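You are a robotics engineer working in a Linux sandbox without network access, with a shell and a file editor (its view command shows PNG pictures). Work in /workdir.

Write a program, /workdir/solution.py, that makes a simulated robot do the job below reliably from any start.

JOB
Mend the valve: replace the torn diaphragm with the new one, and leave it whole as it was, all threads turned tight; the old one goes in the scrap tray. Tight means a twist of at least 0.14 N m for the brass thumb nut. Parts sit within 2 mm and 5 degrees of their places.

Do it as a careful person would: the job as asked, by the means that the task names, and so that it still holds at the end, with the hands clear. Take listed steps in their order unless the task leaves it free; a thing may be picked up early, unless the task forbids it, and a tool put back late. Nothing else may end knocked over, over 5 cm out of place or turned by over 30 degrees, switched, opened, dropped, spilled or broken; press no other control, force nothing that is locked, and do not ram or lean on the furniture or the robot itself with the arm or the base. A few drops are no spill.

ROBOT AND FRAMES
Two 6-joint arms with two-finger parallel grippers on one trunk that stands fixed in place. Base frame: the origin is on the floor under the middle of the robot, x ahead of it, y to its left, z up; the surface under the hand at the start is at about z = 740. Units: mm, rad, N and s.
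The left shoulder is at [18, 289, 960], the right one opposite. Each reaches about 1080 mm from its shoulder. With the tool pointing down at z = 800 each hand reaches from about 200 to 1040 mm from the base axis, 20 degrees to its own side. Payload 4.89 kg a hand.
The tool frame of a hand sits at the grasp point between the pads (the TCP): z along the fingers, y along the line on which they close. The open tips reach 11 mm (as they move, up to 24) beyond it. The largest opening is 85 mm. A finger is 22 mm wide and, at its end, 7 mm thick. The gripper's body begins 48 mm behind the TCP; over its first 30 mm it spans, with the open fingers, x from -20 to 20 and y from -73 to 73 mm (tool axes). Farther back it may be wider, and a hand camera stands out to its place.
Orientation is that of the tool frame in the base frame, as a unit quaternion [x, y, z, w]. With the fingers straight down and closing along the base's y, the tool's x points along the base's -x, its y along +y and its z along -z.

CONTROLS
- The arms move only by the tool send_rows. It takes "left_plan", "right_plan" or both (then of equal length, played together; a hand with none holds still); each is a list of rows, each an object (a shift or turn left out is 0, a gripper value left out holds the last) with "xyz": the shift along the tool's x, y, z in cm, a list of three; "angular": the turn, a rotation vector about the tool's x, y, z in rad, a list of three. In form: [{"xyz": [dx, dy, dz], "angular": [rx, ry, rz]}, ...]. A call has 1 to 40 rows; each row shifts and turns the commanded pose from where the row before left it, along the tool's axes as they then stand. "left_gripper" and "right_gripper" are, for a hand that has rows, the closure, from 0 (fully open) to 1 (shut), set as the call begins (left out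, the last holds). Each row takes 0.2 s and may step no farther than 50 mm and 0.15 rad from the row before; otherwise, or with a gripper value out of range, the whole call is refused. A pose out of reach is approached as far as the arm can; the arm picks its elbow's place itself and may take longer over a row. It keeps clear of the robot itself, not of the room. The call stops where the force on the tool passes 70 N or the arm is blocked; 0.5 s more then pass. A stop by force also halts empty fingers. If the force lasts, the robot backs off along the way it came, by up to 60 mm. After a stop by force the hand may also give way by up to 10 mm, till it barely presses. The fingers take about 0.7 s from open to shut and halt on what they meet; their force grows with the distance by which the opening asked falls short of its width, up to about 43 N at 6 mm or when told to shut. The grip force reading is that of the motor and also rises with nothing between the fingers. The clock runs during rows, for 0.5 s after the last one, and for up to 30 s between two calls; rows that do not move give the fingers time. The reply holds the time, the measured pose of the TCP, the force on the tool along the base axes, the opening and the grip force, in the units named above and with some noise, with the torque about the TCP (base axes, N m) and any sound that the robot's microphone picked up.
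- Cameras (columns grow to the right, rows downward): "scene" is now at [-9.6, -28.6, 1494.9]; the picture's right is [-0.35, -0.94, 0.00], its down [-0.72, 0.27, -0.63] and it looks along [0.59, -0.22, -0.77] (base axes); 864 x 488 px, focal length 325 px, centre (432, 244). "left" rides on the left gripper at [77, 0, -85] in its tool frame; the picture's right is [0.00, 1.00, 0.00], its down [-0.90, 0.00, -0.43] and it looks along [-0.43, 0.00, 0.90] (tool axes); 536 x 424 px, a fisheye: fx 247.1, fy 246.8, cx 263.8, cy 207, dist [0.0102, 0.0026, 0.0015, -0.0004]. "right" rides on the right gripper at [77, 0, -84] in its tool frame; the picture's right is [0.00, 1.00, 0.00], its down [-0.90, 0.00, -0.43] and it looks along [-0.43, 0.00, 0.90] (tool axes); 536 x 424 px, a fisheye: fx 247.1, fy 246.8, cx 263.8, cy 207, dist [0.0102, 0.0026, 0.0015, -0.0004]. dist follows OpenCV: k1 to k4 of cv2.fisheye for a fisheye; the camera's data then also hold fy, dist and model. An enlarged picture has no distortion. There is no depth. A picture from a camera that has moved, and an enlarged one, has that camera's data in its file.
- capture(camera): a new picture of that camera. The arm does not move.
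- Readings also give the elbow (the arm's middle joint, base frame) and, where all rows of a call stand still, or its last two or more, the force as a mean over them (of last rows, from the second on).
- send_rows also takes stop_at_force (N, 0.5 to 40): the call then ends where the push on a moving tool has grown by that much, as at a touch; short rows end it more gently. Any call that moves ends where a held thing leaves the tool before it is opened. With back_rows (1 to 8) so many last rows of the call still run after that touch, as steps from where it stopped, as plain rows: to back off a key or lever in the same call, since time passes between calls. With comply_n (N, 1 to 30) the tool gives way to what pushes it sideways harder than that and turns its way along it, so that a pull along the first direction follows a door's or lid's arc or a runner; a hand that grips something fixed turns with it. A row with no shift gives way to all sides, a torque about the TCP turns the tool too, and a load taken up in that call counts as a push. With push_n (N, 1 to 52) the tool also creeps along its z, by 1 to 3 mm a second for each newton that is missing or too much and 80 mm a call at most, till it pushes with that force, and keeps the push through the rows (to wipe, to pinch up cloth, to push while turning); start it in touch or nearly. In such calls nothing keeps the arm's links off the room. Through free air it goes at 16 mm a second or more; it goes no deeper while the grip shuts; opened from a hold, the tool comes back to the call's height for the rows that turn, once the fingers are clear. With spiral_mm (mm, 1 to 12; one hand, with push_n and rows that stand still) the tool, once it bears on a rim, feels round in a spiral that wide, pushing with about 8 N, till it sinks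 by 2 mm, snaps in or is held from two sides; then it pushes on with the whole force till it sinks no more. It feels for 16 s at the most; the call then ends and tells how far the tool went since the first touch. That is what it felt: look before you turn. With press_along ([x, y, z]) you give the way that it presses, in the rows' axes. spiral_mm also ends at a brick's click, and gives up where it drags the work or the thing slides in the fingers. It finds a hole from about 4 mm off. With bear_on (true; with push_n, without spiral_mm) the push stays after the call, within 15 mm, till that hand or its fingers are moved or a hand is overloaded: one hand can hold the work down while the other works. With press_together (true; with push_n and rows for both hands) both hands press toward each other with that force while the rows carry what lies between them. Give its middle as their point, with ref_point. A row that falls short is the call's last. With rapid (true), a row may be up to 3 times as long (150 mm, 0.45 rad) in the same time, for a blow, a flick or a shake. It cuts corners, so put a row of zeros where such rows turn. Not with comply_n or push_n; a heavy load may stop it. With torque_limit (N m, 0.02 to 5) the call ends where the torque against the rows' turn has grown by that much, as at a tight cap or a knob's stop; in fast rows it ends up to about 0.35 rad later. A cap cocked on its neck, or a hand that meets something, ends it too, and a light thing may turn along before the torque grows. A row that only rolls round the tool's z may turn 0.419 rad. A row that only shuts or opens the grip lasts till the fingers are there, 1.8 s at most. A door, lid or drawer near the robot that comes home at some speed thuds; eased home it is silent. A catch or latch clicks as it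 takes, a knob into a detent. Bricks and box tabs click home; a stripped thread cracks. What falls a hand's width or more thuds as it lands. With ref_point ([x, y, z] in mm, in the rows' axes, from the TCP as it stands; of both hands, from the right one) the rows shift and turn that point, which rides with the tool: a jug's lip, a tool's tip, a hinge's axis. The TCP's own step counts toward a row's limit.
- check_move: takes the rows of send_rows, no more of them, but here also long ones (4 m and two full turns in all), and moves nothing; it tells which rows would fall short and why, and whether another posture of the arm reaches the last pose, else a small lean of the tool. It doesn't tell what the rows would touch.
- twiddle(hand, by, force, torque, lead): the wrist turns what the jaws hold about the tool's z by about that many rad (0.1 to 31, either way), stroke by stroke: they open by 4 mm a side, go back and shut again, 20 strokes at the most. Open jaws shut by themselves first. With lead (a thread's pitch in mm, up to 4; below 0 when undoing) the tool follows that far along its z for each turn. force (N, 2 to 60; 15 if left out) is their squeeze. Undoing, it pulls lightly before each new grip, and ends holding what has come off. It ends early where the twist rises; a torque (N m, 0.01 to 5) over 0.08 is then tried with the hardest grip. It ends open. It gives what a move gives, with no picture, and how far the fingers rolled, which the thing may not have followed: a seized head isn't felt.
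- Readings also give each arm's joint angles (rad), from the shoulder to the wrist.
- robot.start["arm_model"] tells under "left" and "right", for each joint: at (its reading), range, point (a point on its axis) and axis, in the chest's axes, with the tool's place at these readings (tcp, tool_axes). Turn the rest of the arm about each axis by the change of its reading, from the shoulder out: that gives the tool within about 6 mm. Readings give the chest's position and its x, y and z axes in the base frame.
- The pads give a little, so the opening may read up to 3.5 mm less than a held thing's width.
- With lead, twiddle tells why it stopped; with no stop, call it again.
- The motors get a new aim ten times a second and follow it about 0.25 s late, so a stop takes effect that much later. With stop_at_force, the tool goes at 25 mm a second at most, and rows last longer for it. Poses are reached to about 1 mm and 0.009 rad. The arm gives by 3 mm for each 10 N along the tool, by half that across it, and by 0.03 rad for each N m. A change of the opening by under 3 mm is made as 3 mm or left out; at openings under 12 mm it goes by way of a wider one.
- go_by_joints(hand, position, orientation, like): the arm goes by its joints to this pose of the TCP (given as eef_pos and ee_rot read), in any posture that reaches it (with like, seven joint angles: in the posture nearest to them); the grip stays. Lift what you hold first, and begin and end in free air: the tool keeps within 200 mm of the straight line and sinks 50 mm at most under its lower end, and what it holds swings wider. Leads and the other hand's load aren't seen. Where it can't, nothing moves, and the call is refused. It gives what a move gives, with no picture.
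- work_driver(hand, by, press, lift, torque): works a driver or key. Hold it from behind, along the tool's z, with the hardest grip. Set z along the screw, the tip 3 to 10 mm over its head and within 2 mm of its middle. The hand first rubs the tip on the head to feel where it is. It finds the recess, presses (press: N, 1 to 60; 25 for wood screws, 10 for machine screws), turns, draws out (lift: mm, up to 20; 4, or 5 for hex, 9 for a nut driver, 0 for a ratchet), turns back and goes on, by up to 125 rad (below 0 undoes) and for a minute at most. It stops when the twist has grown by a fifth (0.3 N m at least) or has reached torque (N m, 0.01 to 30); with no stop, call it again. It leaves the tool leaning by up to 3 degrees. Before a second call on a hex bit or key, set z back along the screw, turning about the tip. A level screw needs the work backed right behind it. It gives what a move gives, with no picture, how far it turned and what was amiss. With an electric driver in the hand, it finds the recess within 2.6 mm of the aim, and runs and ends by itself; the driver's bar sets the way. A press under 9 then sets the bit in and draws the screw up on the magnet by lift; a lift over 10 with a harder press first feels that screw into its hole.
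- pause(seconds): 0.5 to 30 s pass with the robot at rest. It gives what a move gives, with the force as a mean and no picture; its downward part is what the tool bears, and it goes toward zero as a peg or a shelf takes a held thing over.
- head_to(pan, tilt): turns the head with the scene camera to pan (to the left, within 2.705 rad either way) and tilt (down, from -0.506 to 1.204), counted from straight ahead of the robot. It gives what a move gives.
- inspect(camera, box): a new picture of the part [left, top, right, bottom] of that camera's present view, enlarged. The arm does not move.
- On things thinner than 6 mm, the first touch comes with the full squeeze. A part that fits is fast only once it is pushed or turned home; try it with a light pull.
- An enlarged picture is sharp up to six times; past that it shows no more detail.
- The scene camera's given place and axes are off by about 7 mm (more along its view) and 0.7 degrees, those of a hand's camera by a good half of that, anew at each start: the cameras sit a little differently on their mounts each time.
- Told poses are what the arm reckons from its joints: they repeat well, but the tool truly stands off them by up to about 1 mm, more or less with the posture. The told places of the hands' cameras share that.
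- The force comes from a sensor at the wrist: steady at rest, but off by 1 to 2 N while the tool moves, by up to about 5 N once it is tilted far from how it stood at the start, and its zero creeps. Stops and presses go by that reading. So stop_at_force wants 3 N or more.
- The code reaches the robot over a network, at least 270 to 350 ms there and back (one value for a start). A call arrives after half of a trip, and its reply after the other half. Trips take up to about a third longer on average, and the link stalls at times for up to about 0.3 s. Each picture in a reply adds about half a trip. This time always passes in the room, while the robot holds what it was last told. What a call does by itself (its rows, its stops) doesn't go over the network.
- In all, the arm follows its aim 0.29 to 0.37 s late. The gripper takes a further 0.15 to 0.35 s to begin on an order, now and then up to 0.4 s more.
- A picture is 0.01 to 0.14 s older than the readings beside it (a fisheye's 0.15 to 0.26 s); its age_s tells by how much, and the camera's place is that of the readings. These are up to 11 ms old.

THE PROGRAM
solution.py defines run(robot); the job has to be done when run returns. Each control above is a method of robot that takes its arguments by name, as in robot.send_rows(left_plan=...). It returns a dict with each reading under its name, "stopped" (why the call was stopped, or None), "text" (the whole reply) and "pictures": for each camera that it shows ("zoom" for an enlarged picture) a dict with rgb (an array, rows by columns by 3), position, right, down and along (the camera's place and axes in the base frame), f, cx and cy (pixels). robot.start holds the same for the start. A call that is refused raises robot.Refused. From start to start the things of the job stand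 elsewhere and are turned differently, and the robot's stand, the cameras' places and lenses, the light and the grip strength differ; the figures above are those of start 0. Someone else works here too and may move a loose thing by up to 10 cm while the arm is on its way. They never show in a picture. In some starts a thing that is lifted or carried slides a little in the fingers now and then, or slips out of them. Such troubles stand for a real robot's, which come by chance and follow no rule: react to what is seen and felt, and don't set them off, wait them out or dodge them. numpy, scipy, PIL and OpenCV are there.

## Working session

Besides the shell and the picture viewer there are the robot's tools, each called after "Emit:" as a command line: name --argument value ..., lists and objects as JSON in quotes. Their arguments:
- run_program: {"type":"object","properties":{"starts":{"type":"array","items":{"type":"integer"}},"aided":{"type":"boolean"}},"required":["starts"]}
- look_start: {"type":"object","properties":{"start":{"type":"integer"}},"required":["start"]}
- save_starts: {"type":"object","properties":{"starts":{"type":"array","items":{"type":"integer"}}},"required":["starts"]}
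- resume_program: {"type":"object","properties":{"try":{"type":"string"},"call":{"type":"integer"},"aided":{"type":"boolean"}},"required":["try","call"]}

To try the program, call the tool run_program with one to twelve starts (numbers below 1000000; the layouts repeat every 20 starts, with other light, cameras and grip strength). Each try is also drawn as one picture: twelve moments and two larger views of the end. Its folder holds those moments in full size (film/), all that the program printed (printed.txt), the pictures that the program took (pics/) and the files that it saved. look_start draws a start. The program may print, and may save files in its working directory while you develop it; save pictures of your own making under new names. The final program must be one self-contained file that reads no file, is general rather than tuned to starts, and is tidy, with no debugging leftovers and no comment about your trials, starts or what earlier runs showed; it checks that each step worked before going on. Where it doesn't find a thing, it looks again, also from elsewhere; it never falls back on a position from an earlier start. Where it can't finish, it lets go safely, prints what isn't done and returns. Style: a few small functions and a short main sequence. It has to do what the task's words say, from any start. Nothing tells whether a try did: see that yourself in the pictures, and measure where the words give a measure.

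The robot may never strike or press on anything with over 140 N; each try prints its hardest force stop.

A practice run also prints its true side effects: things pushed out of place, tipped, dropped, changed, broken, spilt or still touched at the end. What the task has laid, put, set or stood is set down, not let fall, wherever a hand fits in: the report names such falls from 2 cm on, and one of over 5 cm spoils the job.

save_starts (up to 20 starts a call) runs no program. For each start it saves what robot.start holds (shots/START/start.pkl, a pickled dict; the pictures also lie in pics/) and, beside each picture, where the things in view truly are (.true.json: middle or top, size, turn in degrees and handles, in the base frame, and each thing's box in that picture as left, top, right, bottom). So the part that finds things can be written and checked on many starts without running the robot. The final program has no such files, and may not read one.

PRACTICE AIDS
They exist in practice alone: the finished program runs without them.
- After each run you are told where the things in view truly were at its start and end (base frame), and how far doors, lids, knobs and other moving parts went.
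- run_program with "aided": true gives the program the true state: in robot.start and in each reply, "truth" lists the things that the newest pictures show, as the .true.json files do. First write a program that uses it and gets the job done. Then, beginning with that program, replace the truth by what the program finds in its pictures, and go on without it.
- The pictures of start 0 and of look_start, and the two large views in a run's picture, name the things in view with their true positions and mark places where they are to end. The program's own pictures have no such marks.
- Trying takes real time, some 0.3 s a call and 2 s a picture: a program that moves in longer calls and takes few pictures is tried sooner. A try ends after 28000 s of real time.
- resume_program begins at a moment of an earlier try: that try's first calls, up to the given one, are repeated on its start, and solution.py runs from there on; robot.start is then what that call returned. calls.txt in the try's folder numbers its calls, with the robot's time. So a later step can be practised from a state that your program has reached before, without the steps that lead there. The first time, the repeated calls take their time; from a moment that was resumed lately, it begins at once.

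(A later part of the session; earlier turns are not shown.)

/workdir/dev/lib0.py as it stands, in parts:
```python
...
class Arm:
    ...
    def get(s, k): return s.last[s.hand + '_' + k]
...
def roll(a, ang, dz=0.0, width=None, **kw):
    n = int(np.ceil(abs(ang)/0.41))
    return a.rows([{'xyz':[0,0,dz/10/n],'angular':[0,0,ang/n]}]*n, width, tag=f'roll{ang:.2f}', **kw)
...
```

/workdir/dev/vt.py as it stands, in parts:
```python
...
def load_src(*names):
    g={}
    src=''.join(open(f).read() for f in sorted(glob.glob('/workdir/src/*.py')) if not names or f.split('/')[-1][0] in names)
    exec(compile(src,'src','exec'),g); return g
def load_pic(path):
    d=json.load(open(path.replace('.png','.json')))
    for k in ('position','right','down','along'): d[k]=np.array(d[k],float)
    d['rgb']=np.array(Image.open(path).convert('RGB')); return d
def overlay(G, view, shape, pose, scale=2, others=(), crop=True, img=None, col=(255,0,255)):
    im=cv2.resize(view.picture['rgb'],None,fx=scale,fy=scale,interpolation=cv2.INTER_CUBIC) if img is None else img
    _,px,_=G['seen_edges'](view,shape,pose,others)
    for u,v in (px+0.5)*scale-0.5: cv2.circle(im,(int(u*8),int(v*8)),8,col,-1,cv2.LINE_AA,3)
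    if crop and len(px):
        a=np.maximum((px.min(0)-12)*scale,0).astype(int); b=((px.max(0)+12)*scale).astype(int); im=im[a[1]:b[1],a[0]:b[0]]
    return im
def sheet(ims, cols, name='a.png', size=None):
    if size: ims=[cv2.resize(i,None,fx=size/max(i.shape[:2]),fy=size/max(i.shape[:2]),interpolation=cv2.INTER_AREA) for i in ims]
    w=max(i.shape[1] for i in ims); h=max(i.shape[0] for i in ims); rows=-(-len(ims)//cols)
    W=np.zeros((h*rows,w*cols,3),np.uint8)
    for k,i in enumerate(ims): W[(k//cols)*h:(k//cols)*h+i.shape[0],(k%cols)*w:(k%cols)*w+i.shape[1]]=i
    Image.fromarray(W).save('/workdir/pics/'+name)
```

View /workdir/pics/a.png

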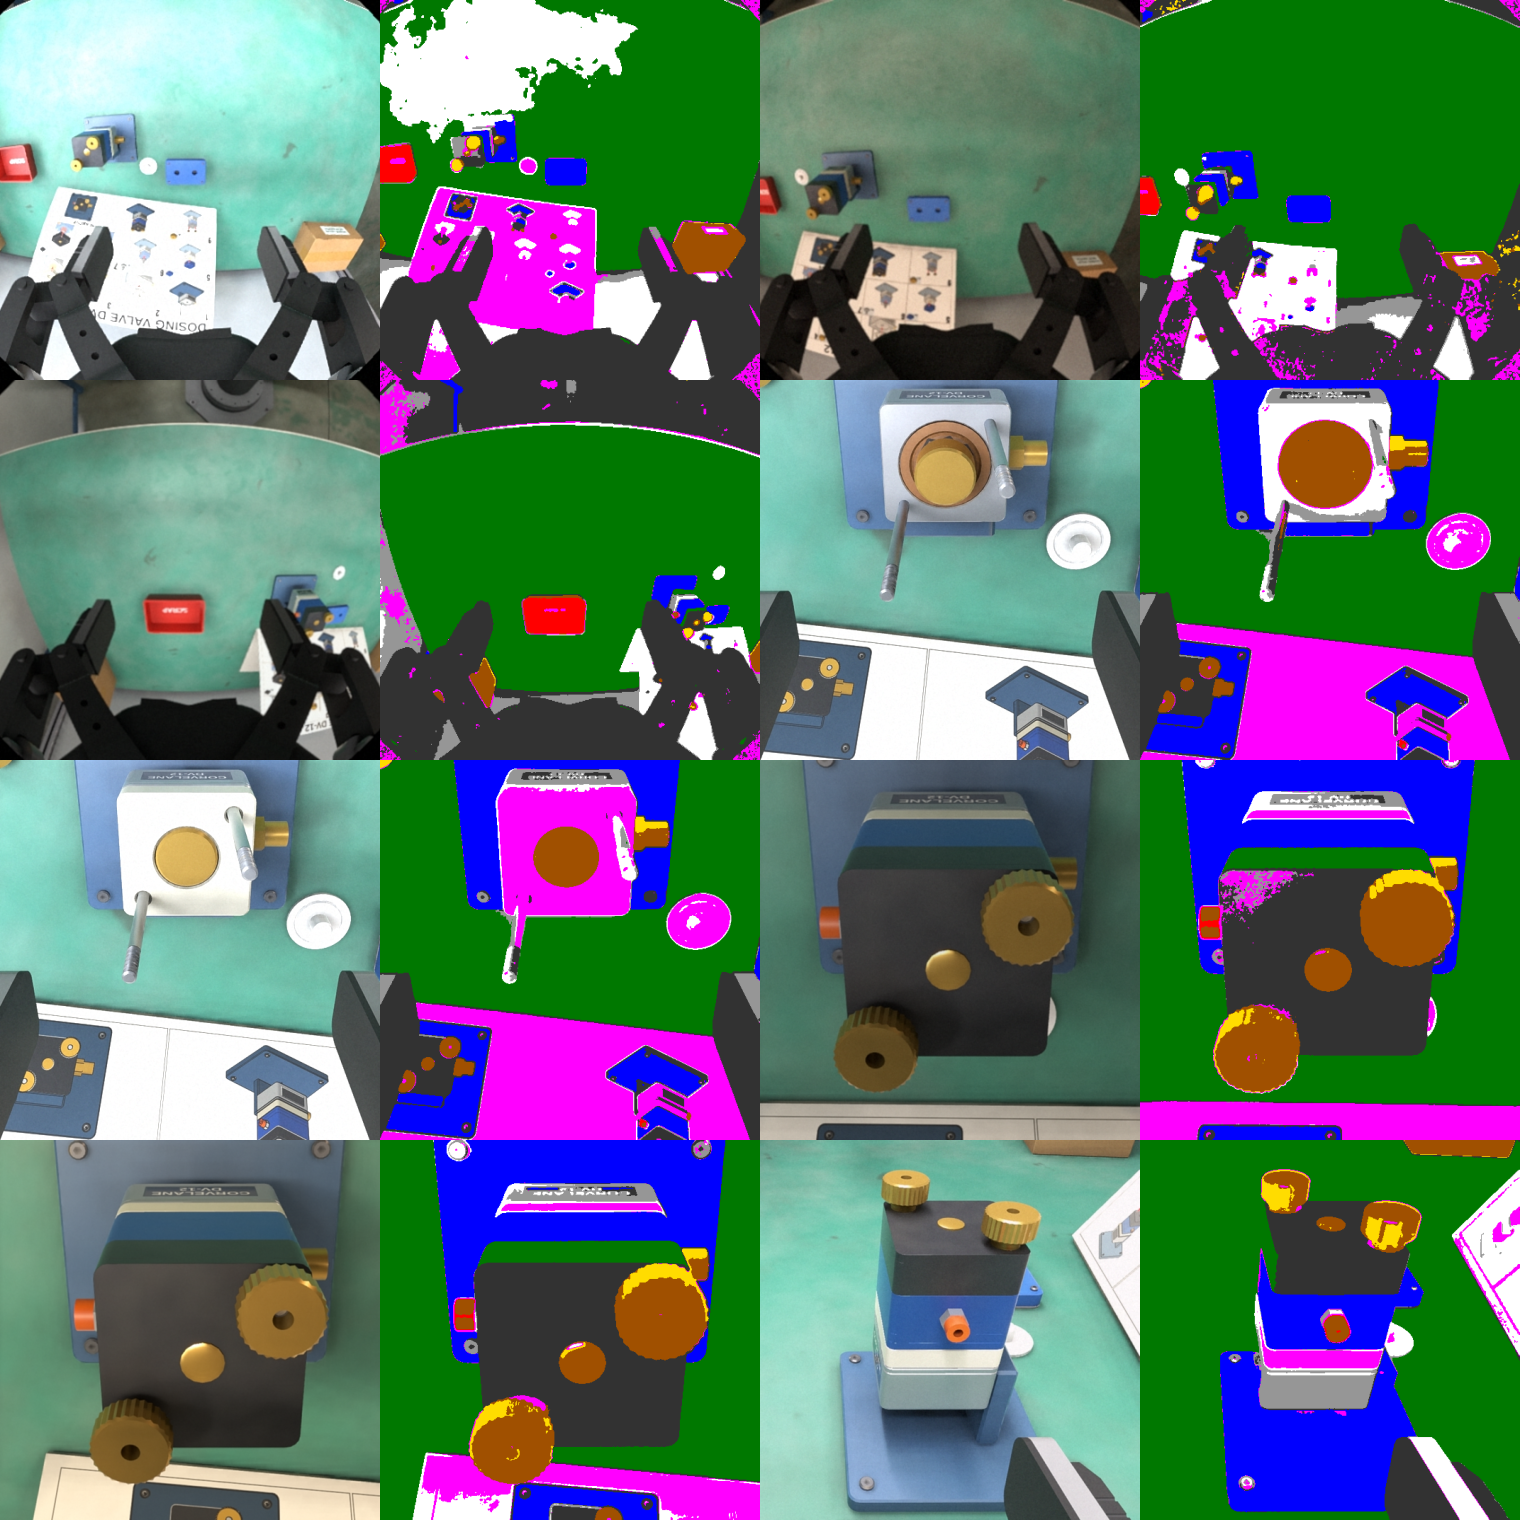

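```bash
cd /workdir; cat > src/a_head.py <<'E'
"""Replace the diaphragm of the DV-12 dosing valve.

The hand cameras find each thing by fitting a model of it to their pictures. Every part is
looked at before it is gripped, in the hand before it is fitted, and after it is let go; one
that is missing or has slipped is searched for and picked up again.

Lengths are in mm, and poses are 4x4 matrices in the robot's base frame.
"""
from collections import namedtuple
from functools import lru_cache
from itertools import product

import cv2
import numpy as np
from scipy.optimize import least_squares
from scipy.spatial.transform import Rotation

BENCH = 740.0
UP = np.array([0.0, 0.0, 1.0])


class Trouble(Exception):
    """A step went wrong and may be tried again."""


class Stuck(Exception):
    """The job cannot go on."""


# ---------------------------------------------------------------- poses

def pose_at(place=(0, 0, 0), turn=(0, 0, 0)):
    """The pose with that origin, turned by that rotation vector."""
    pose = np.eye(4)
    pose[:3, :3] = Rotation.from_rotvec(turn).as_matrix()
    pose[:3, 3] = place
    return pose


def turned(place, yaw=0.0, pitch=0.0, roll=0.0):
    pose = pose_at(place)
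    pose[:3, :3] = Rotation.from_euler("ZYX", [yaw, pitch, roll]).as_matrix()
    return pose


def spun(pose, angle):
    return pose @ pose_at(turn=(0, 0, angle))


def shifted(pose, by):
    return pose_at(by) @ pose


def carried(pose, points):
    """Points of the pose's own frame, in the frame that the pose is given in."""
    return np.asarray(points, float) @ pose[:3, :3].T + pose[:3, 3]


def local(pose, points):
    return (np.asarray(points, float) - pose[:3, 3]) @ pose[:3, :3]


def nudged(pose, step, axes, pivot):
    """The pose shifted by step[:3] and turned about its point pivot by step[3:], along the axes."""
    out = pose_at(turn=axes @ step[3:]) @ pose
    return shifted(out, carried(pose, pivot) - carried(out, pivot) + axes @ step[:3])


def yaw_of(pose):
    return np.arctan2(pose[1, 0] - pose[0, 1], pose[0, 0] + pose[1, 1])


def tilt_of(pose):
    return np.arccos(np.clip(pose[2, 2], -1, 1))


def wrapped(angle):
    return (angle + np.pi) % (2 * np.pi) - np.pi


def gap(a, b):
    """The level distance between two places."""
    return np.hypot(a[0] - b[0], a[1] - b[1])


def lattice(halves, step):
    """Points at that spacing in a box round the origin."""
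    ticks = [np.arange(-round(half / step), round(half / step) + 1) * step for half in halves]
    return np.stack(np.meshgrid(*ticks), -1).reshape(-1, 3)


def circle(count):
    return np.arange(count) * 2 * np.pi / count


E
cat > src/b_shapes.py <<'E'
# ---------------------------------------------------------------- shapes

# An upright prism with rounded corners. Its colour is a name, or HOLE for a cut-out;
# one that is not edged only takes up room and is not looked for in pictures.
Prism = namedtuple("Prism", "half_x half_y corner low high colour x y edged", defaults=(0, 0, True))
HOLE = "hole"


def disc(diameter, low, high, colour, x=0, y=0, edged=True):
    return Prism(diameter / 2, diameter / 2, diameter / 2, low, high, colour, x, y, edged)


def prism_distance(prism, points, longer=0.0):
    dx = np.abs(points[..., 0] - prism.x) - prism.half_x + prism.corner
    dy = np.abs(points[..., 1] - prism.y) - prism.half_y + prism.corner
    side = np.hypot(np.maximum(dx, 0), np.maximum(dy, 0)) + np.minimum(np.maximum(dx, dy), 0)
    end = np.maximum(prism.low - points[..., 2], points[..., 2] - prism.high)
    return np.maximum(side - prism.corner, end - longer)


def outline(prism):
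    """Points about evenly spread round a prism, and the outward normals there."""
    inset = np.array([prism.half_x, prism.half_y]) - prism.corner
    arcs = []
    for quarter, signs in zip(circle(4), [(1, 1), (-1, 1), (-1, -1), (1, -1)]):
        angles = quarter + np.linspace(0, np.pi / 2, 12)
        arcs.append(prism.corner * np.c_[np.cos(angles), np.sin(angles)] + inset * signs)
    ring = np.vstack(arcs + [arcs[0][:1]]) + [prism.x, prism.y]
    run = np.r_[0, np.cumsum(np.linalg.norm(np.diff(ring, axis=0), axis=1))]
    ticks = np.linspace(0, run[-1], int(np.clip(run[-1] / 2, 20, 100)), endpoint=False)
    points = np.c_[np.interp(ticks, run, ring[:, 0]), np.interp(ticks, run, ring[:, 1])]
    along = np.roll(points, -1, 0) - np.roll(points, 1, 0)
    along /= np.linalg.norm(along, axis=1, keepdims=True)
    return points, np.c_[along[:, 1], -along[:, 0]]


def at_height(points, z):
    return np.c_[points, np.broadcast_to(z, len(points))]


def filling(prism, step):
    """Points that fill a prism, its faces included."""
    spans = [(prism.x - prism.half_x, prism.x + prism.half_x),
             (prism.y - prism.half_y, prism.y + prism.half_y), (prism.low, prism.high)]
    ticks = [np.linspace(a, b, int(np.ceil((b - a) / step)) + 1) for a, b in spans]
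    points = np.stack(np.meshgrid(*ticks), -1).reshape(-1, 3)
    return points[prism_distance(prism, points) < 0.2 * step]


class Shape:
    """A rigid thing made of prisms."""

    def __init__(self, *prisms):
        self.prisms = prisms
        self.solids = [p for p in prisms if p.colour != HOLE]
        self.holes = [p for p in prisms if p.colour == HOLE]
        self.rings = [(p, *outline(p)) for p in prisms]
        self.rims = [(p, np.vstack([at_height(ring, p.low), at_height(ring, p.high)]))
                     for p, ring, _ in self.rings if p.colour != HOLE]
        self.hull = np.vstack([rim for _, rim in self.rims])
        self.middle = np.array([0, 0, (self.hull[:, 2].min() + self.hull[:, 2].max()) / 2])
        self.radius = np.linalg.norm(self.hull - self.middle, axis=1).max()

    def distance(self, points):
        far = np.min([prism_distance(p, points) for p in self.solids], axis=0)
        for hole in self.holes:
            far = np.maximum(far, -prism_distance(hole, points, longer=0.5))
        return far

    def edges(self, eye):
        """Points on the rims and on the side contours as seen from eye, with their directions."""
        points, ways = [], []
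        for p, ring, normal in self.rings:
            if not p.edged:
                continue
            for z in (p.low, p.high):
                points.append(at_height(ring, z))
                ways.append(at_height(normal[:, ::-1] * [-1, 1], 0))
            facing = np.einsum("ij,ij->i", eye[:2] - ring, normal) > 0
            for k in np.flatnonzero((facing != np.roll(facing, 1)) & (p.colour != HOLE)):
                heights = np.arange(p.low + 1, p.high - 0.5, 2)
                points.append(at_height(np.tile(ring[k], (len(heights), 1)), heights))
                ways.append(np.tile(UP, (len(heights), 1)))
        return np.vstack(points), np.vstack(ways)

    @lru_cache(None)
    def skin(self):
        """Points on the bare faces, and the name of the colour at each."""
        found, colours = [], []
        for p, ring, normal in self.rings:
            if p.colour == HOLE:
                continue
            ring, normal, centre = ring[::4], normal[::4], np.array([p.x, p.y])
            faces = [(at_height(ring, (p.low + p.high) / 2), at_height(normal, 0))]
            for (z, outward), share in product([(p.low, -UP), (p.high, UP)], (0.4, 0.65, 0.88)):
                faces.append((at_height(centre + (ring - centre) * share, z), outward))
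            for points, outward in faces:
                bare = (self.distance(points + 0.3 * outward) > 0) & (self.distance(points - 0.3 * outward) < 0)
                found.append(points[bare])
                colours += [p.colour] * bare.sum()
        return np.vstack(found), np.array(colours)


def in_sight(eye, points, bodies):
    """Which points no body (shape, pose) hides from the eye."""
    length = np.linalg.norm(eye - points, axis=1, keepdims=True)
    way = (eye - points) / length
    steps = np.minimum(np.r_[0.6, 1.2, 2:12:2, 12:60:4, 60:170:7], length)
    trail = points[:, None] + steps[..., None] * way[:, None]
    free = np.ones(len(points), bool)
    for shape, pose in bodies:
        aside = np.linalg.norm(np.cross(carried(pose, shape.middle) - points, way), axis=1)
        near = free & (aside < shape.radius)
        if near.any():
            free[near] = shape.distance(local(pose, trail[near])).min(axis=1) > -0.15
    return free


E
cat > src/d_vision.py <<'E'
# ---------------------------------------------------------------- pictures

def colour_masks(image):
    """For each colour's name, where the image shows it; brightness counts from the green bench's."""
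    r, g, b = image.transpose(2, 0, 1)
    most, least = image.max(axis=2), image.min(axis=2)
    green = (g > 1.06 * r) & (g > 0.99 * b) & (g > 45)
    level = np.median(g[green]) if green.mean() > 0.02 else 150
    masks = {
        "green": green,
        "blue": (b > 1.45 * r) & (b > 1.1 * g),
        "slate": (b > 1.1 * r) & (b > 1.02 * g),
        "brass": (r > 1.35 * b) & (g > 0.5 * r) & (g < 1.08 * r) & (r > 30),
        "red": (r > 1.7 * g) & (r > 40),
        "white": (r > 0.9 * g) & (b > 0.72 * r) & (g > min(1.05 * level, 240)),
        "grey": (most - least < 0.2 * most) & (most > 0.5 * level),
        "dark": (most < 0.75 * level) & (most - least < 0.3 * most + 10),
    }
    return {name: mask.astype(np.float32) for name, mask in masks.items()}


class View:
    """A picture with its camera's geometry; mount corrects the told pose of the camera."""

    def __init__(self, picture, mount, hand):
        self.picture, self.hand = picture, hand
        told = np.eye(4)
        told[:3] = np.c_[picture["right"], picture["down"], picture["along"], picture["position"]]
        self.pose = told @ mount
        self.image = cv2.GaussianBlur(picture["rgb"].astype(np.float32), (0, 0), 0.8)
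        self.size = np.array(self.image.shape[1::-1])
        self.masks = colour_masks(self.image)

    def project(self, points, camera=None):
        pic = self.picture
        seen = local(self.pose if camera is None else camera, points)
        if "dist" in pic:
            aside = np.hypot(seen[..., 0], seen[..., 1]) + 1e-9
            angle = np.arctan2(aside, seen[..., 2])
            scale = angle * np.polyval([*pic["dist"][::-1], 1], np.minimum(angle, 1.6) ** 2) / aside
        else:
            scale = 1 / np.maximum(seen[..., 2], 1.0)
        return seen[..., :2] * scale[..., None] * [pic["f"], pic.get("fy", pic["f"])] + [pic["cx"], pic["cy"]]

    def shows(self, places, bodies=()):
        pixels = self.project(places)
        shown = np.all((pixels > 4) & (pixels < self.size - 5), axis=-1)
        shown[shown] = in_sight(self.pose[:3, 3], places[shown], [*bodies, self.hand])
        return shown

    def density(self, place):
        """Pixels to the mm at that place."""
        return np.linalg.norm(self.project(place + self.pose[:3, 0]) - self.project(place))

    def edge_field(self, blur):
        """At each pixel the edge's doubled direction as a complex number, of length 1 if it is clear."""
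        image = cv2.GaussianBlur(np.sqrt(self.image + 20), (0, 0), blur)
        down, right = np.gradient(image, axis=(0, 1))
        slope = (right + 1j * down) * blur
        return (slope ** 2).sum(axis=2) / ((np.abs(slope) ** 2).sum(axis=2) + 0.1)


def sample(image, pixels):
    flat = pixels.reshape(-1, 2).astype(np.float32)
    padded = np.resize(flat, (-(-len(flat) // 1024), 1024, 2))
    values = cv2.remap(image, padded, None, cv2.INTER_LINEAR, borderMode=cv2.BORDER_CONSTANT)
    return values.reshape(-1, *image.shape[2:])[:len(flat)].reshape(*pixels.shape[:-1], *image.shape[2:])


def seen_edges(view, shape, pose, others, stride=1):
    """The shape's edge points that the view shows, their pixels and the normals there."""
    points, ways = (found[::stride] for found in shape.edges(local(pose, view.pose[:3, 3])))
    shown = view.shows(carried(pose, points), [(shape, pose), *others])
    points, ways = points[shown], ways[shown]
    pixels = view.project(carried(pose, points))
    along = view.project(carried(pose, points + 0.1 * ways)) - pixels
    along /= np.linalg.norm(along, axis=1, keepdims=True) + 1e-9
    return points, pixels, along[:, ::-1] * [1, -1]


def colour_match(view, shape, pose, others, offsets=np.zeros((1, 3))):
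    """For each offset of the shape, the share of its visible skin that has its colour."""
    points, colours = shape.skin()
    places = carried(pose, points)
    shown = view.shows(places, [(shape, pose), *others])
    total = np.zeros(len(offsets))
    for colour in set(colours[shown]):
        pixels = view.project(places[shown & (colours == colour)] + offsets[:, None])
        total += sample(view.masks[colour], pixels).sum(axis=1)
    return total / max(shown.sum(), 1)


def search(views, shape, poses, offsets, step, others):
    """Try each pose at each offset; gives each pose at its best offset, the best matches first."""
    place = carried(poses[0], shape.middle)
    fields = [view.edge_field(max(0.8, 0.5 * step * view.density(place))) for view in views]
    fields = [np.dstack([field.real, field.imag]).astype(np.float32) for field in fields]
    found = []
    for pose in poses:
        score = np.zeros(len(offsets))
        for view, field in zip(views, fields):
            points, _, normals = seen_edges(view, shape, pose, others, stride=2)
            if len(points):
                doubled = np.c_[normals[:, 0] ** 2 - normals[:, 1] ** 2, 2 * normals.prod(axis=1)]
                seen = sample(field, view.project(carried(pose, points) + offsets[:, None]))
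                score += np.einsum("ijk,jk->i", seen, doubled) / (len(points) + 5)
            score += 0.7 * colour_match(view, shape, pose, others, offsets)
        found.append((score.max(), shifted(pose, offsets[score.argmax()])))
    return [pose for _, pose in sorted(found, key=lambda pair: -pair[0])]


def find_edges(view, pixels, normals, reach):
    """For each pixel the offset along its normal of the best edge within reach, and its strength."""
    ticks = np.arange(-np.ceil(reach) - 2, np.ceil(reach) + 3)
    along = normals[:, ::-1] * [1, -1]
    line = pixels[:, None] + ticks[:, None] * normals[:, None]
    profile = np.mean([sample(view.image, line + k * along[:, None]) for k in (-3, -1.5, 0, 1.5, 3)], axis=0)
    slope = np.linalg.norm(np.diff(np.sqrt(profile + 20) * 20, axis=1), axis=2)
    middle = ticks[1:-2] + 0.5
    before, here, after = slope[:, :-2], slope[:, 1:-1], slope[:, 2:]
    worth = np.sqrt(here) * ((here >= before) & (here > after)) * np.exp(-(middle / reach) ** 2)
    best = (np.arange(len(pixels)), worth.argmax(axis=1))
    fine = 0.5 * (before - after)[best] / np.minimum((before - 2 * here + after)[best], -1e-6)
    return middle[best[1]] + np.clip(fine, -0.5, 0.5), here[best] * (worth[best] > 0)


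def match_edges(view, shape, pose, others, reach):
    """Pair the shape's edge points with edges of the picture that lie within reach (mm)."""
    points, pixels, normals = seen_edges(view, shape, pose, others)
    if len(points) < 8:
        return points[:0], normals[:0], np.zeros(0), np.zeros(0)
    span = max(2.0, reach * view.density(carried(pose, shape.middle)))
    offset, strength = find_edges(view, pixels, normals, span)
    weight = np.clip(strength / 6 - 0.15, 0, 1) / (0.25 * span)
    return points, normals, np.einsum("ij,ij->i", pixels, normals) + offset, weight


def align(views, shape, pose, others, slack, reach, axes=np.eye(3), mount_slack=(0,) * 6, seen_at=None):
    """Fit a shape's edges to the pictures, searching within reach (mm) and then ever nearer.

    slack tells how far the pose may be off along and about the axes (0: not at all), and
    mount_slack the same of the camera's mount. seen_at gives a pose for each view where the
    views disagree at first. Returns the pose and the change of the mount.
    """
    spread = np.r_[slack, mount_slack].astype(float)
    cameras = [view.pose for view in views]

    def unpack(values):
        step = np.zeros(12)
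        step[spread > 0] = values * spread[spread > 0]
        return nudged(pose, step[:6], axes, shape.middle), pose_at(step[6:9], step[9:])

    def misfit(values, matches, robust):
        now, change = unpack(values)
        rows = [values]
        for view, camera, (points, normals, goal, weight) in zip(views, cameras, matches):
            pixels = view.project(carried(now, points), camera @ change)
            error = weight * (np.einsum("ij,ij->i", pixels, normals) - goal)
            if robust:
                error = np.sign(error) * np.sqrt(np.log1p(error ** 2))
            rows.append(error * np.sqrt(60 / (len(error) + 30)))
        return np.concatenate(rows)

    values, now, change = np.zeros(np.count_nonzero(spread)), pose, np.eye(4)
    for reach in np.geomspace(reach, min(reach, 0.45), 5):
        matches = [match_edges(view, shape, at, others, reach) for view, at in zip(views, seen_at or [now] * len(views))]
        values = least_squares(misfit, values, args=(matches, not seen_at), max_nfev=12).x
        now, change, seen_at = *unpack(values), None
        for view, camera in zip(views, cameras):
            view.pose = camera @ change
    return now, change


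def agreement(views, shape, pose, others):
    """How well the pictures bear out the shape's edges and its colours there, each from 0 to 1."""
    edges, colours = [], []
    for view in views:
        _, pixels, normals = seen_edges(view, shape, pose, others)
        if len(pixels) >= 15:
            near = max(1.3, 0.5 * view.density(carried(pose, shape.middle)))
            offset, strength = find_edges(view, pixels, normals, 1.5 * near)
            edges += list((np.abs(offset) < near) * np.clip(strength / 2.5 - 0.6, 0, 1))
            colours.append(colour_match(view, shape, pose, others)[0])
    return (np.mean(edges), np.mean(colours)) if colours else (0.0, 0.0)


def votes(view, colour, size, places, known):
    """For each place: +1 if the view shows the colour there unexplained, -1 if it shows the bench."""
    vote = view.masks[colour] - view.masks["green"]
    for shape, pose in [*known, view.hand]:
        for prism, rim in shape.rims:
            if prism.colour == colour or shape.radius > 120 or shape is view.hand[0]:
                hull = cv2.convexHull(view.project(carried(pose, rim)).astype(np.int32))
                cv2.fillConvexPoly(vote, hull, 0)
                cv2.polylines(vote, [hull], True, 0, 3)
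    blur = 0.25 * size * view.picture["f"] / (view.pose[2, 3] - BENCH)
    return sample(cv2.GaussianBlur(vote, (0, 0), blur), view.project(places))


E
cat > src/c_models.py <<'E'
# ---------------------------------------------------------------- the things of the job

# A way to hold a part: the point between the pads, the part's width there, how far the tips
# reach past that point, and the directions in which the jaws may close (all in its own frame).
Grip = namedtuple("Grip", "point width depth ways")
STUDS = [(-19, 19), (19, -19)]
STUD_TOP, NUT_SEAT, THREAD_START, THREAD_PITCH = 140, 132, 137, 0.8
TRAY_FLOOR = 4
ROUND = circle(24)


class Thing:
    """Something on the bench. Its origin is the middle of its foot; its pose is None while unknown."""

    def __init__(self, name, colour, *prisms, lean=0.0):
        self.name, self.colour, self.shape, self.lean = name, colour, Shape(*prisms), lean
        self.pose = None

    @property
    def place(self):
        return carried(self.pose, self.shape.middle)


class Part(Thing):
    """A loose part of the valve, with its seat there and the turns in which it fits."""

    def __init__(self, name, colour, seat, spins, grips, *prisms):
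        super().__init__(name, colour, *prisms)
        self.seat, self.spins, self.grips = pose_at(seat), spins, grips
        self.round = spins is ROUND


def block(high, colour):
    return [Prism(28, 28, 4, 0, high, colour)] + [disc(6.5, 0, high, HOLE, x, y) for x, y in STUDS]


def diaphragm(name, colour):
    grips = [Grip((0, 0, 10), 12, 5, ROUND), Grip((0, 0, 1.5), 40, 5, ROUND)]
    return Part(name, colour, (0, 0, 67), ROUND, grips, disc(40, 0, 3, colour), disc(12, 3, 14, colour))


def thumb_nut(name, x, y):
    return Part(name, "brass", (x, y, NUT_SEAT), ROUND, [Grip((0, 0, 11), 22, 8, ROUND)],
                disc(22, 7, 15, "brass"), disc(13, 0, 7, "brass"), disc(5, 0, 15, HOLE))


class Kit:
    """The valve, its parts, and what else stands on the bench."""

    def __init__(self):
        self.valve = Thing(
            "valve", "slate", Prism(55, 55, 6, 0, 10, "slate"), Prism(28, 28, 4, 46, 70, "grey"),
            disc(41, 67, 70, HOLE), Prism(5, 22, 1, 10, 65, "slate", 33, 0, False),
            Prism(7, 9, 3, 51, 65, "brass", 0, 37, False), *(disc(5, 70, STUD_TOP, "grey", x, y) for x, y in STUDS))
        self.tray = Thing("scrap tray", "red", Prism(50, 70, 10, 0, 35, "red"), Prism(45, 65, 8, TRAY_FLOOR, 35, HOLE))
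        self.rest = Thing("piston rest", "blue", Prism(25, 40, 4, 0, 14, "blue"))
        self.leaflet = Thing("leaflet", "white", Prism(1, 210, 0.5, 0, 282, "white"), lean=0.35)
        self.old, self.new = diaphragm("torn diaphragm", "brass"), diaphragm("new diaphragm", "white")
        self.pad = Part("thrust pad", "brass", (0, 0, 70), ROUND, [Grip((0, 0, 8), 26, 5, ROUND)],
                        disc(26, 0, 14, "brass"), disc(13, 0, 11, HOLE))
        self.guide = Part("guide plate", "white", (0, 0, 70), circle(2), [Grip((0, 0, 6), 56, 4, circle(4))],
                          *block(12, "white"), disc(27.5, 0, 12, HOLE))
        beside_port = [Grip((x, 0, 15), 56, 7, circle(2) + np.pi / 2) for x in (-20, 20)]
        self.cylinder = Part("air cylinder", "blue", (0, 0, 82), circle(1), [Grip((0, 0, 15), 56, 11, circle(2))] + beside_port,
                             *block(30, "blue"), disc(34, 11, 30, HOLE), disc(11, 0, 11, HOLE),
                             Prism(5.5, 5.5, 1, 10, 21, "red", 0, -33.5, False))
        self.piston = Part("piston", "grey", (0, 0, 84), ROUND, [Grip((0, 0, 37), 12, 5, ROUND)],
                           disc(10, 0, 10, "grey"), disc(33, 10, 19, "grey"), disc(12, 19, 42, "grey"))
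        self.sleeve = Part("stroke sleeve", "red", (0, 0, 103), ROUND, [Grip((0, 0, 15), 22, 4, ROUND)],
                           disc(22, 0, 19, "red"), disc(13, 0, 19, HOLE))
        self.cover = Part("cover", "dark", (0, 0, 112), circle(2), [Grip((0, 0, 10), 56, 7, circle(4))],
                          *block(20, "dark"), disc(12, 20, 20.5, "brass"), disc(24, 0, 15, HOLE))
        self.nuts = [thumb_nut(f"{which} thumb nut", x, y) for which, (x, y) in zip(("front", "back"), STUDS)]
        self.stack = [self.old, self.pad, self.guide, self.cylinder, self.piston, self.sleeve, self.cover, *self.nuts]
        self.things = [self.valve, self.tray, self.rest, self.leaflet, self.new, *self.stack]

    def whole_valve(self):
        """The assembled valve as one thing."""
        prisms = list(self.valve.shape.solids[:4])
        for part in [self.guide, self.cylinder, self.cover, *self.nuts]:
            x, y, z = part.seat[:3, 3]
            kept = part.shape.prisms if part in self.nuts else part.shape.solids
            prisms += [p._replace(x=p.x + x, y=p.y + y, low=p.low + z, high=p.high + z) for p in kept]
        return Thing("valve", "slate", *prisms)

    def seat(self, part):
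        return self.valve.pose @ part.seat

    def bodies(self, *but):
        return [(thing.shape, thing.pose) for thing in self.things if thing.pose is not None and thing not in but]

    def room(self, places, *but):
        """How far each place is from the nearest known thing, up to 100 mm."""
        room = np.full(len(places), 100.0)
        for shape, pose in self.bodies(*but):
            near = np.linalg.norm(places - carried(pose, shape.middle), axis=1) < shape.radius + 100
            room[near] = np.minimum(room[near], shape.distance(local(pose, places[near])))
        return room


E
cat > dev/t1.py <<'E'
from vt import *
G=load_src('a','b','c','d'); globals().update(G)
kit=Kit(); top=kit.whole_valve().shape
nohand=(Shape(disc(1,0,1,'dark')),np.eye(4))
ims=[]
for s in (0,4,29):
    d=pickle.load(open(f'/workdir/runs/011_start{s}/calib.pkl','rb'))
    V=d[0]['V']; pose=turned([V[0],V[1],740])
    for sel in (range(10),[0,2,3,6,7],[0,2,3]):
        t=time.time()
        views=[View(d[i]['zoom'],np.eye(4),nohand) for i in sel]
        seen=[search([v],top,[pose],lattice((12,12,0),1.5),1.5,[])[0] for v in views]
        seen=[align([v],top,q,[],(3,3,3,0,0,.02),1.5)[0] for v,q in zip(views,seen)]
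        p,m=align(views,top,pose,[],(8,8,1,0,0,0.05),1.2,mount_slack=(4,4,4,.01,.01,.01),seen_at=seen)
        print(s,list(sel),p[:3,3]-pose[:3,3],np.degrees(yaw_of(p)).round(2),m[:3,3],np.degrees(Rotation.from_matrix(m[:3,:3]).as_rotvec()),np.array(agreement(views,top,p,[])),round(time.time()-t,1))
        if len(sel)==10:
            ims+= [overlay(G,views[i],top,p) for i in (0,6)]
            np.save(f'/workdir/dev/mount{s}.npy',m)
            for v in views:
                q,_=align([v],top,p,[],(2,2,2,0,0,0.02),1); print(' ',q[:3,3]-p[:3,3],end='')
            print()
sheet(ims,3,size=560)
E
cd dev; python3 t1.py
```

```text
0 [0, 1, 2, 3, 4, 5, 6, 7, 8, 9] [-0.47 -0.3   0.47] 0.2 [ 0.84 -3.57 -1.53] [-0.56 -0.17 -0.11] [0.84 0.82] 4.5
  [ 0.04 -0.   -0.06]  [ 0.01  0.04 -0.44]  [-0.01  0.02  0.12]  [ 0.06 -0.21  0.  ]  [-0.06 -0.09  0.35]  [ 0.03  0.23 -0.02]  [ 0.05 -0.05  0.36]  [ 0.15 -0.02 -0.11]  [-0.04  0.06 -0.02]  [ 0.03 -0.08 -0.21]
0 [0, 2, 3, 6, 7] [-0.4  -0.39  0.48] -0.07 [ 0.99 -3.32 -1.46] [-0.48 -0.24  0.17] [0.82 0.78] 2.0
0 [0, 2, 3] [-0.4  -0.35  0.14] 0.04 [ 0.7  -3.38 -1.02] [-0.46 -0.16  0.07] [0.85 0.88] 1.2
4 [0, 1, 2, 3, 4, 5, 6, 7, 8, 9] [ 0.08 -0.01  0.14] 0.01 [ 0.45 -3.98 -4.21] [ 0.23  0.05 -0.09] [0.84 0.86] 4.0
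  [-0.06  0.09  0.  ]  [-0.04 -0.02  0.11]  [ 0.07  0.14 -0.17]  [-0.01  0.17  0.19]  [ 0.06 -0.07 -0.05]  [-0.16 -0.15 -0.38]  [-0.07 -0.06  0.32]  [ 0.13 -0.08 -0.24]  [ 0.02 -0.23  0.11]  [0.09 0.21 0.02]
4 [0, 2, 3, 6, 7] [0.01 0.07 0.13] 0.02 [ 0.35 -4.   -4.24] [ 0.23  0.11 -0.1 ] [0.82 0.84] 2.0
4 [0, 2, 3] [ 0.03  0.11 -0.16] 0.07 [ 0.16 -4.1  -3.92] [ 0.23  0.16 -0.15] [0.85 0.91] 1.3
29 [0, 1, 2, 3, 4, 5, 6, 7, 8, 9] [-0.05 -0.28  0.75] -0.14 [-1.99 -6.25 -5.54] [ 0.41 -0.31  0.37] [0.83 0.85] 3.9
  [ 0.18  0.14 -0.11]  [-0.04 -0.02 -0.29]  [ 0.07  0.05 -0.05]  [-0.16 -0.06 -0.12]  [ 0.09 -0.12  0.2 ]  [ 0.03  0.06 -0.03]  [-0.1  -0.05  0.02]  [ 0.15  0.01 -0.26]  [ 0.03 -0.13  0.04]  [ 0.11  0.23 -0.23]
29 [0, 2, 3, 6, 7] [-0.04 -0.32  0.67] 0.48 [-3.14 -5.72 -5.65] [ 0.58  0.01 -0.22] [0.81 0.82] 2.0
29 [0, 2, 3] [ 0.   -0.32 -0.37] 0.44 [-3.31 -6.44 -4.61] [ 0.51  0.05 -0.17] [0.84 0.9 ] 1.3
```

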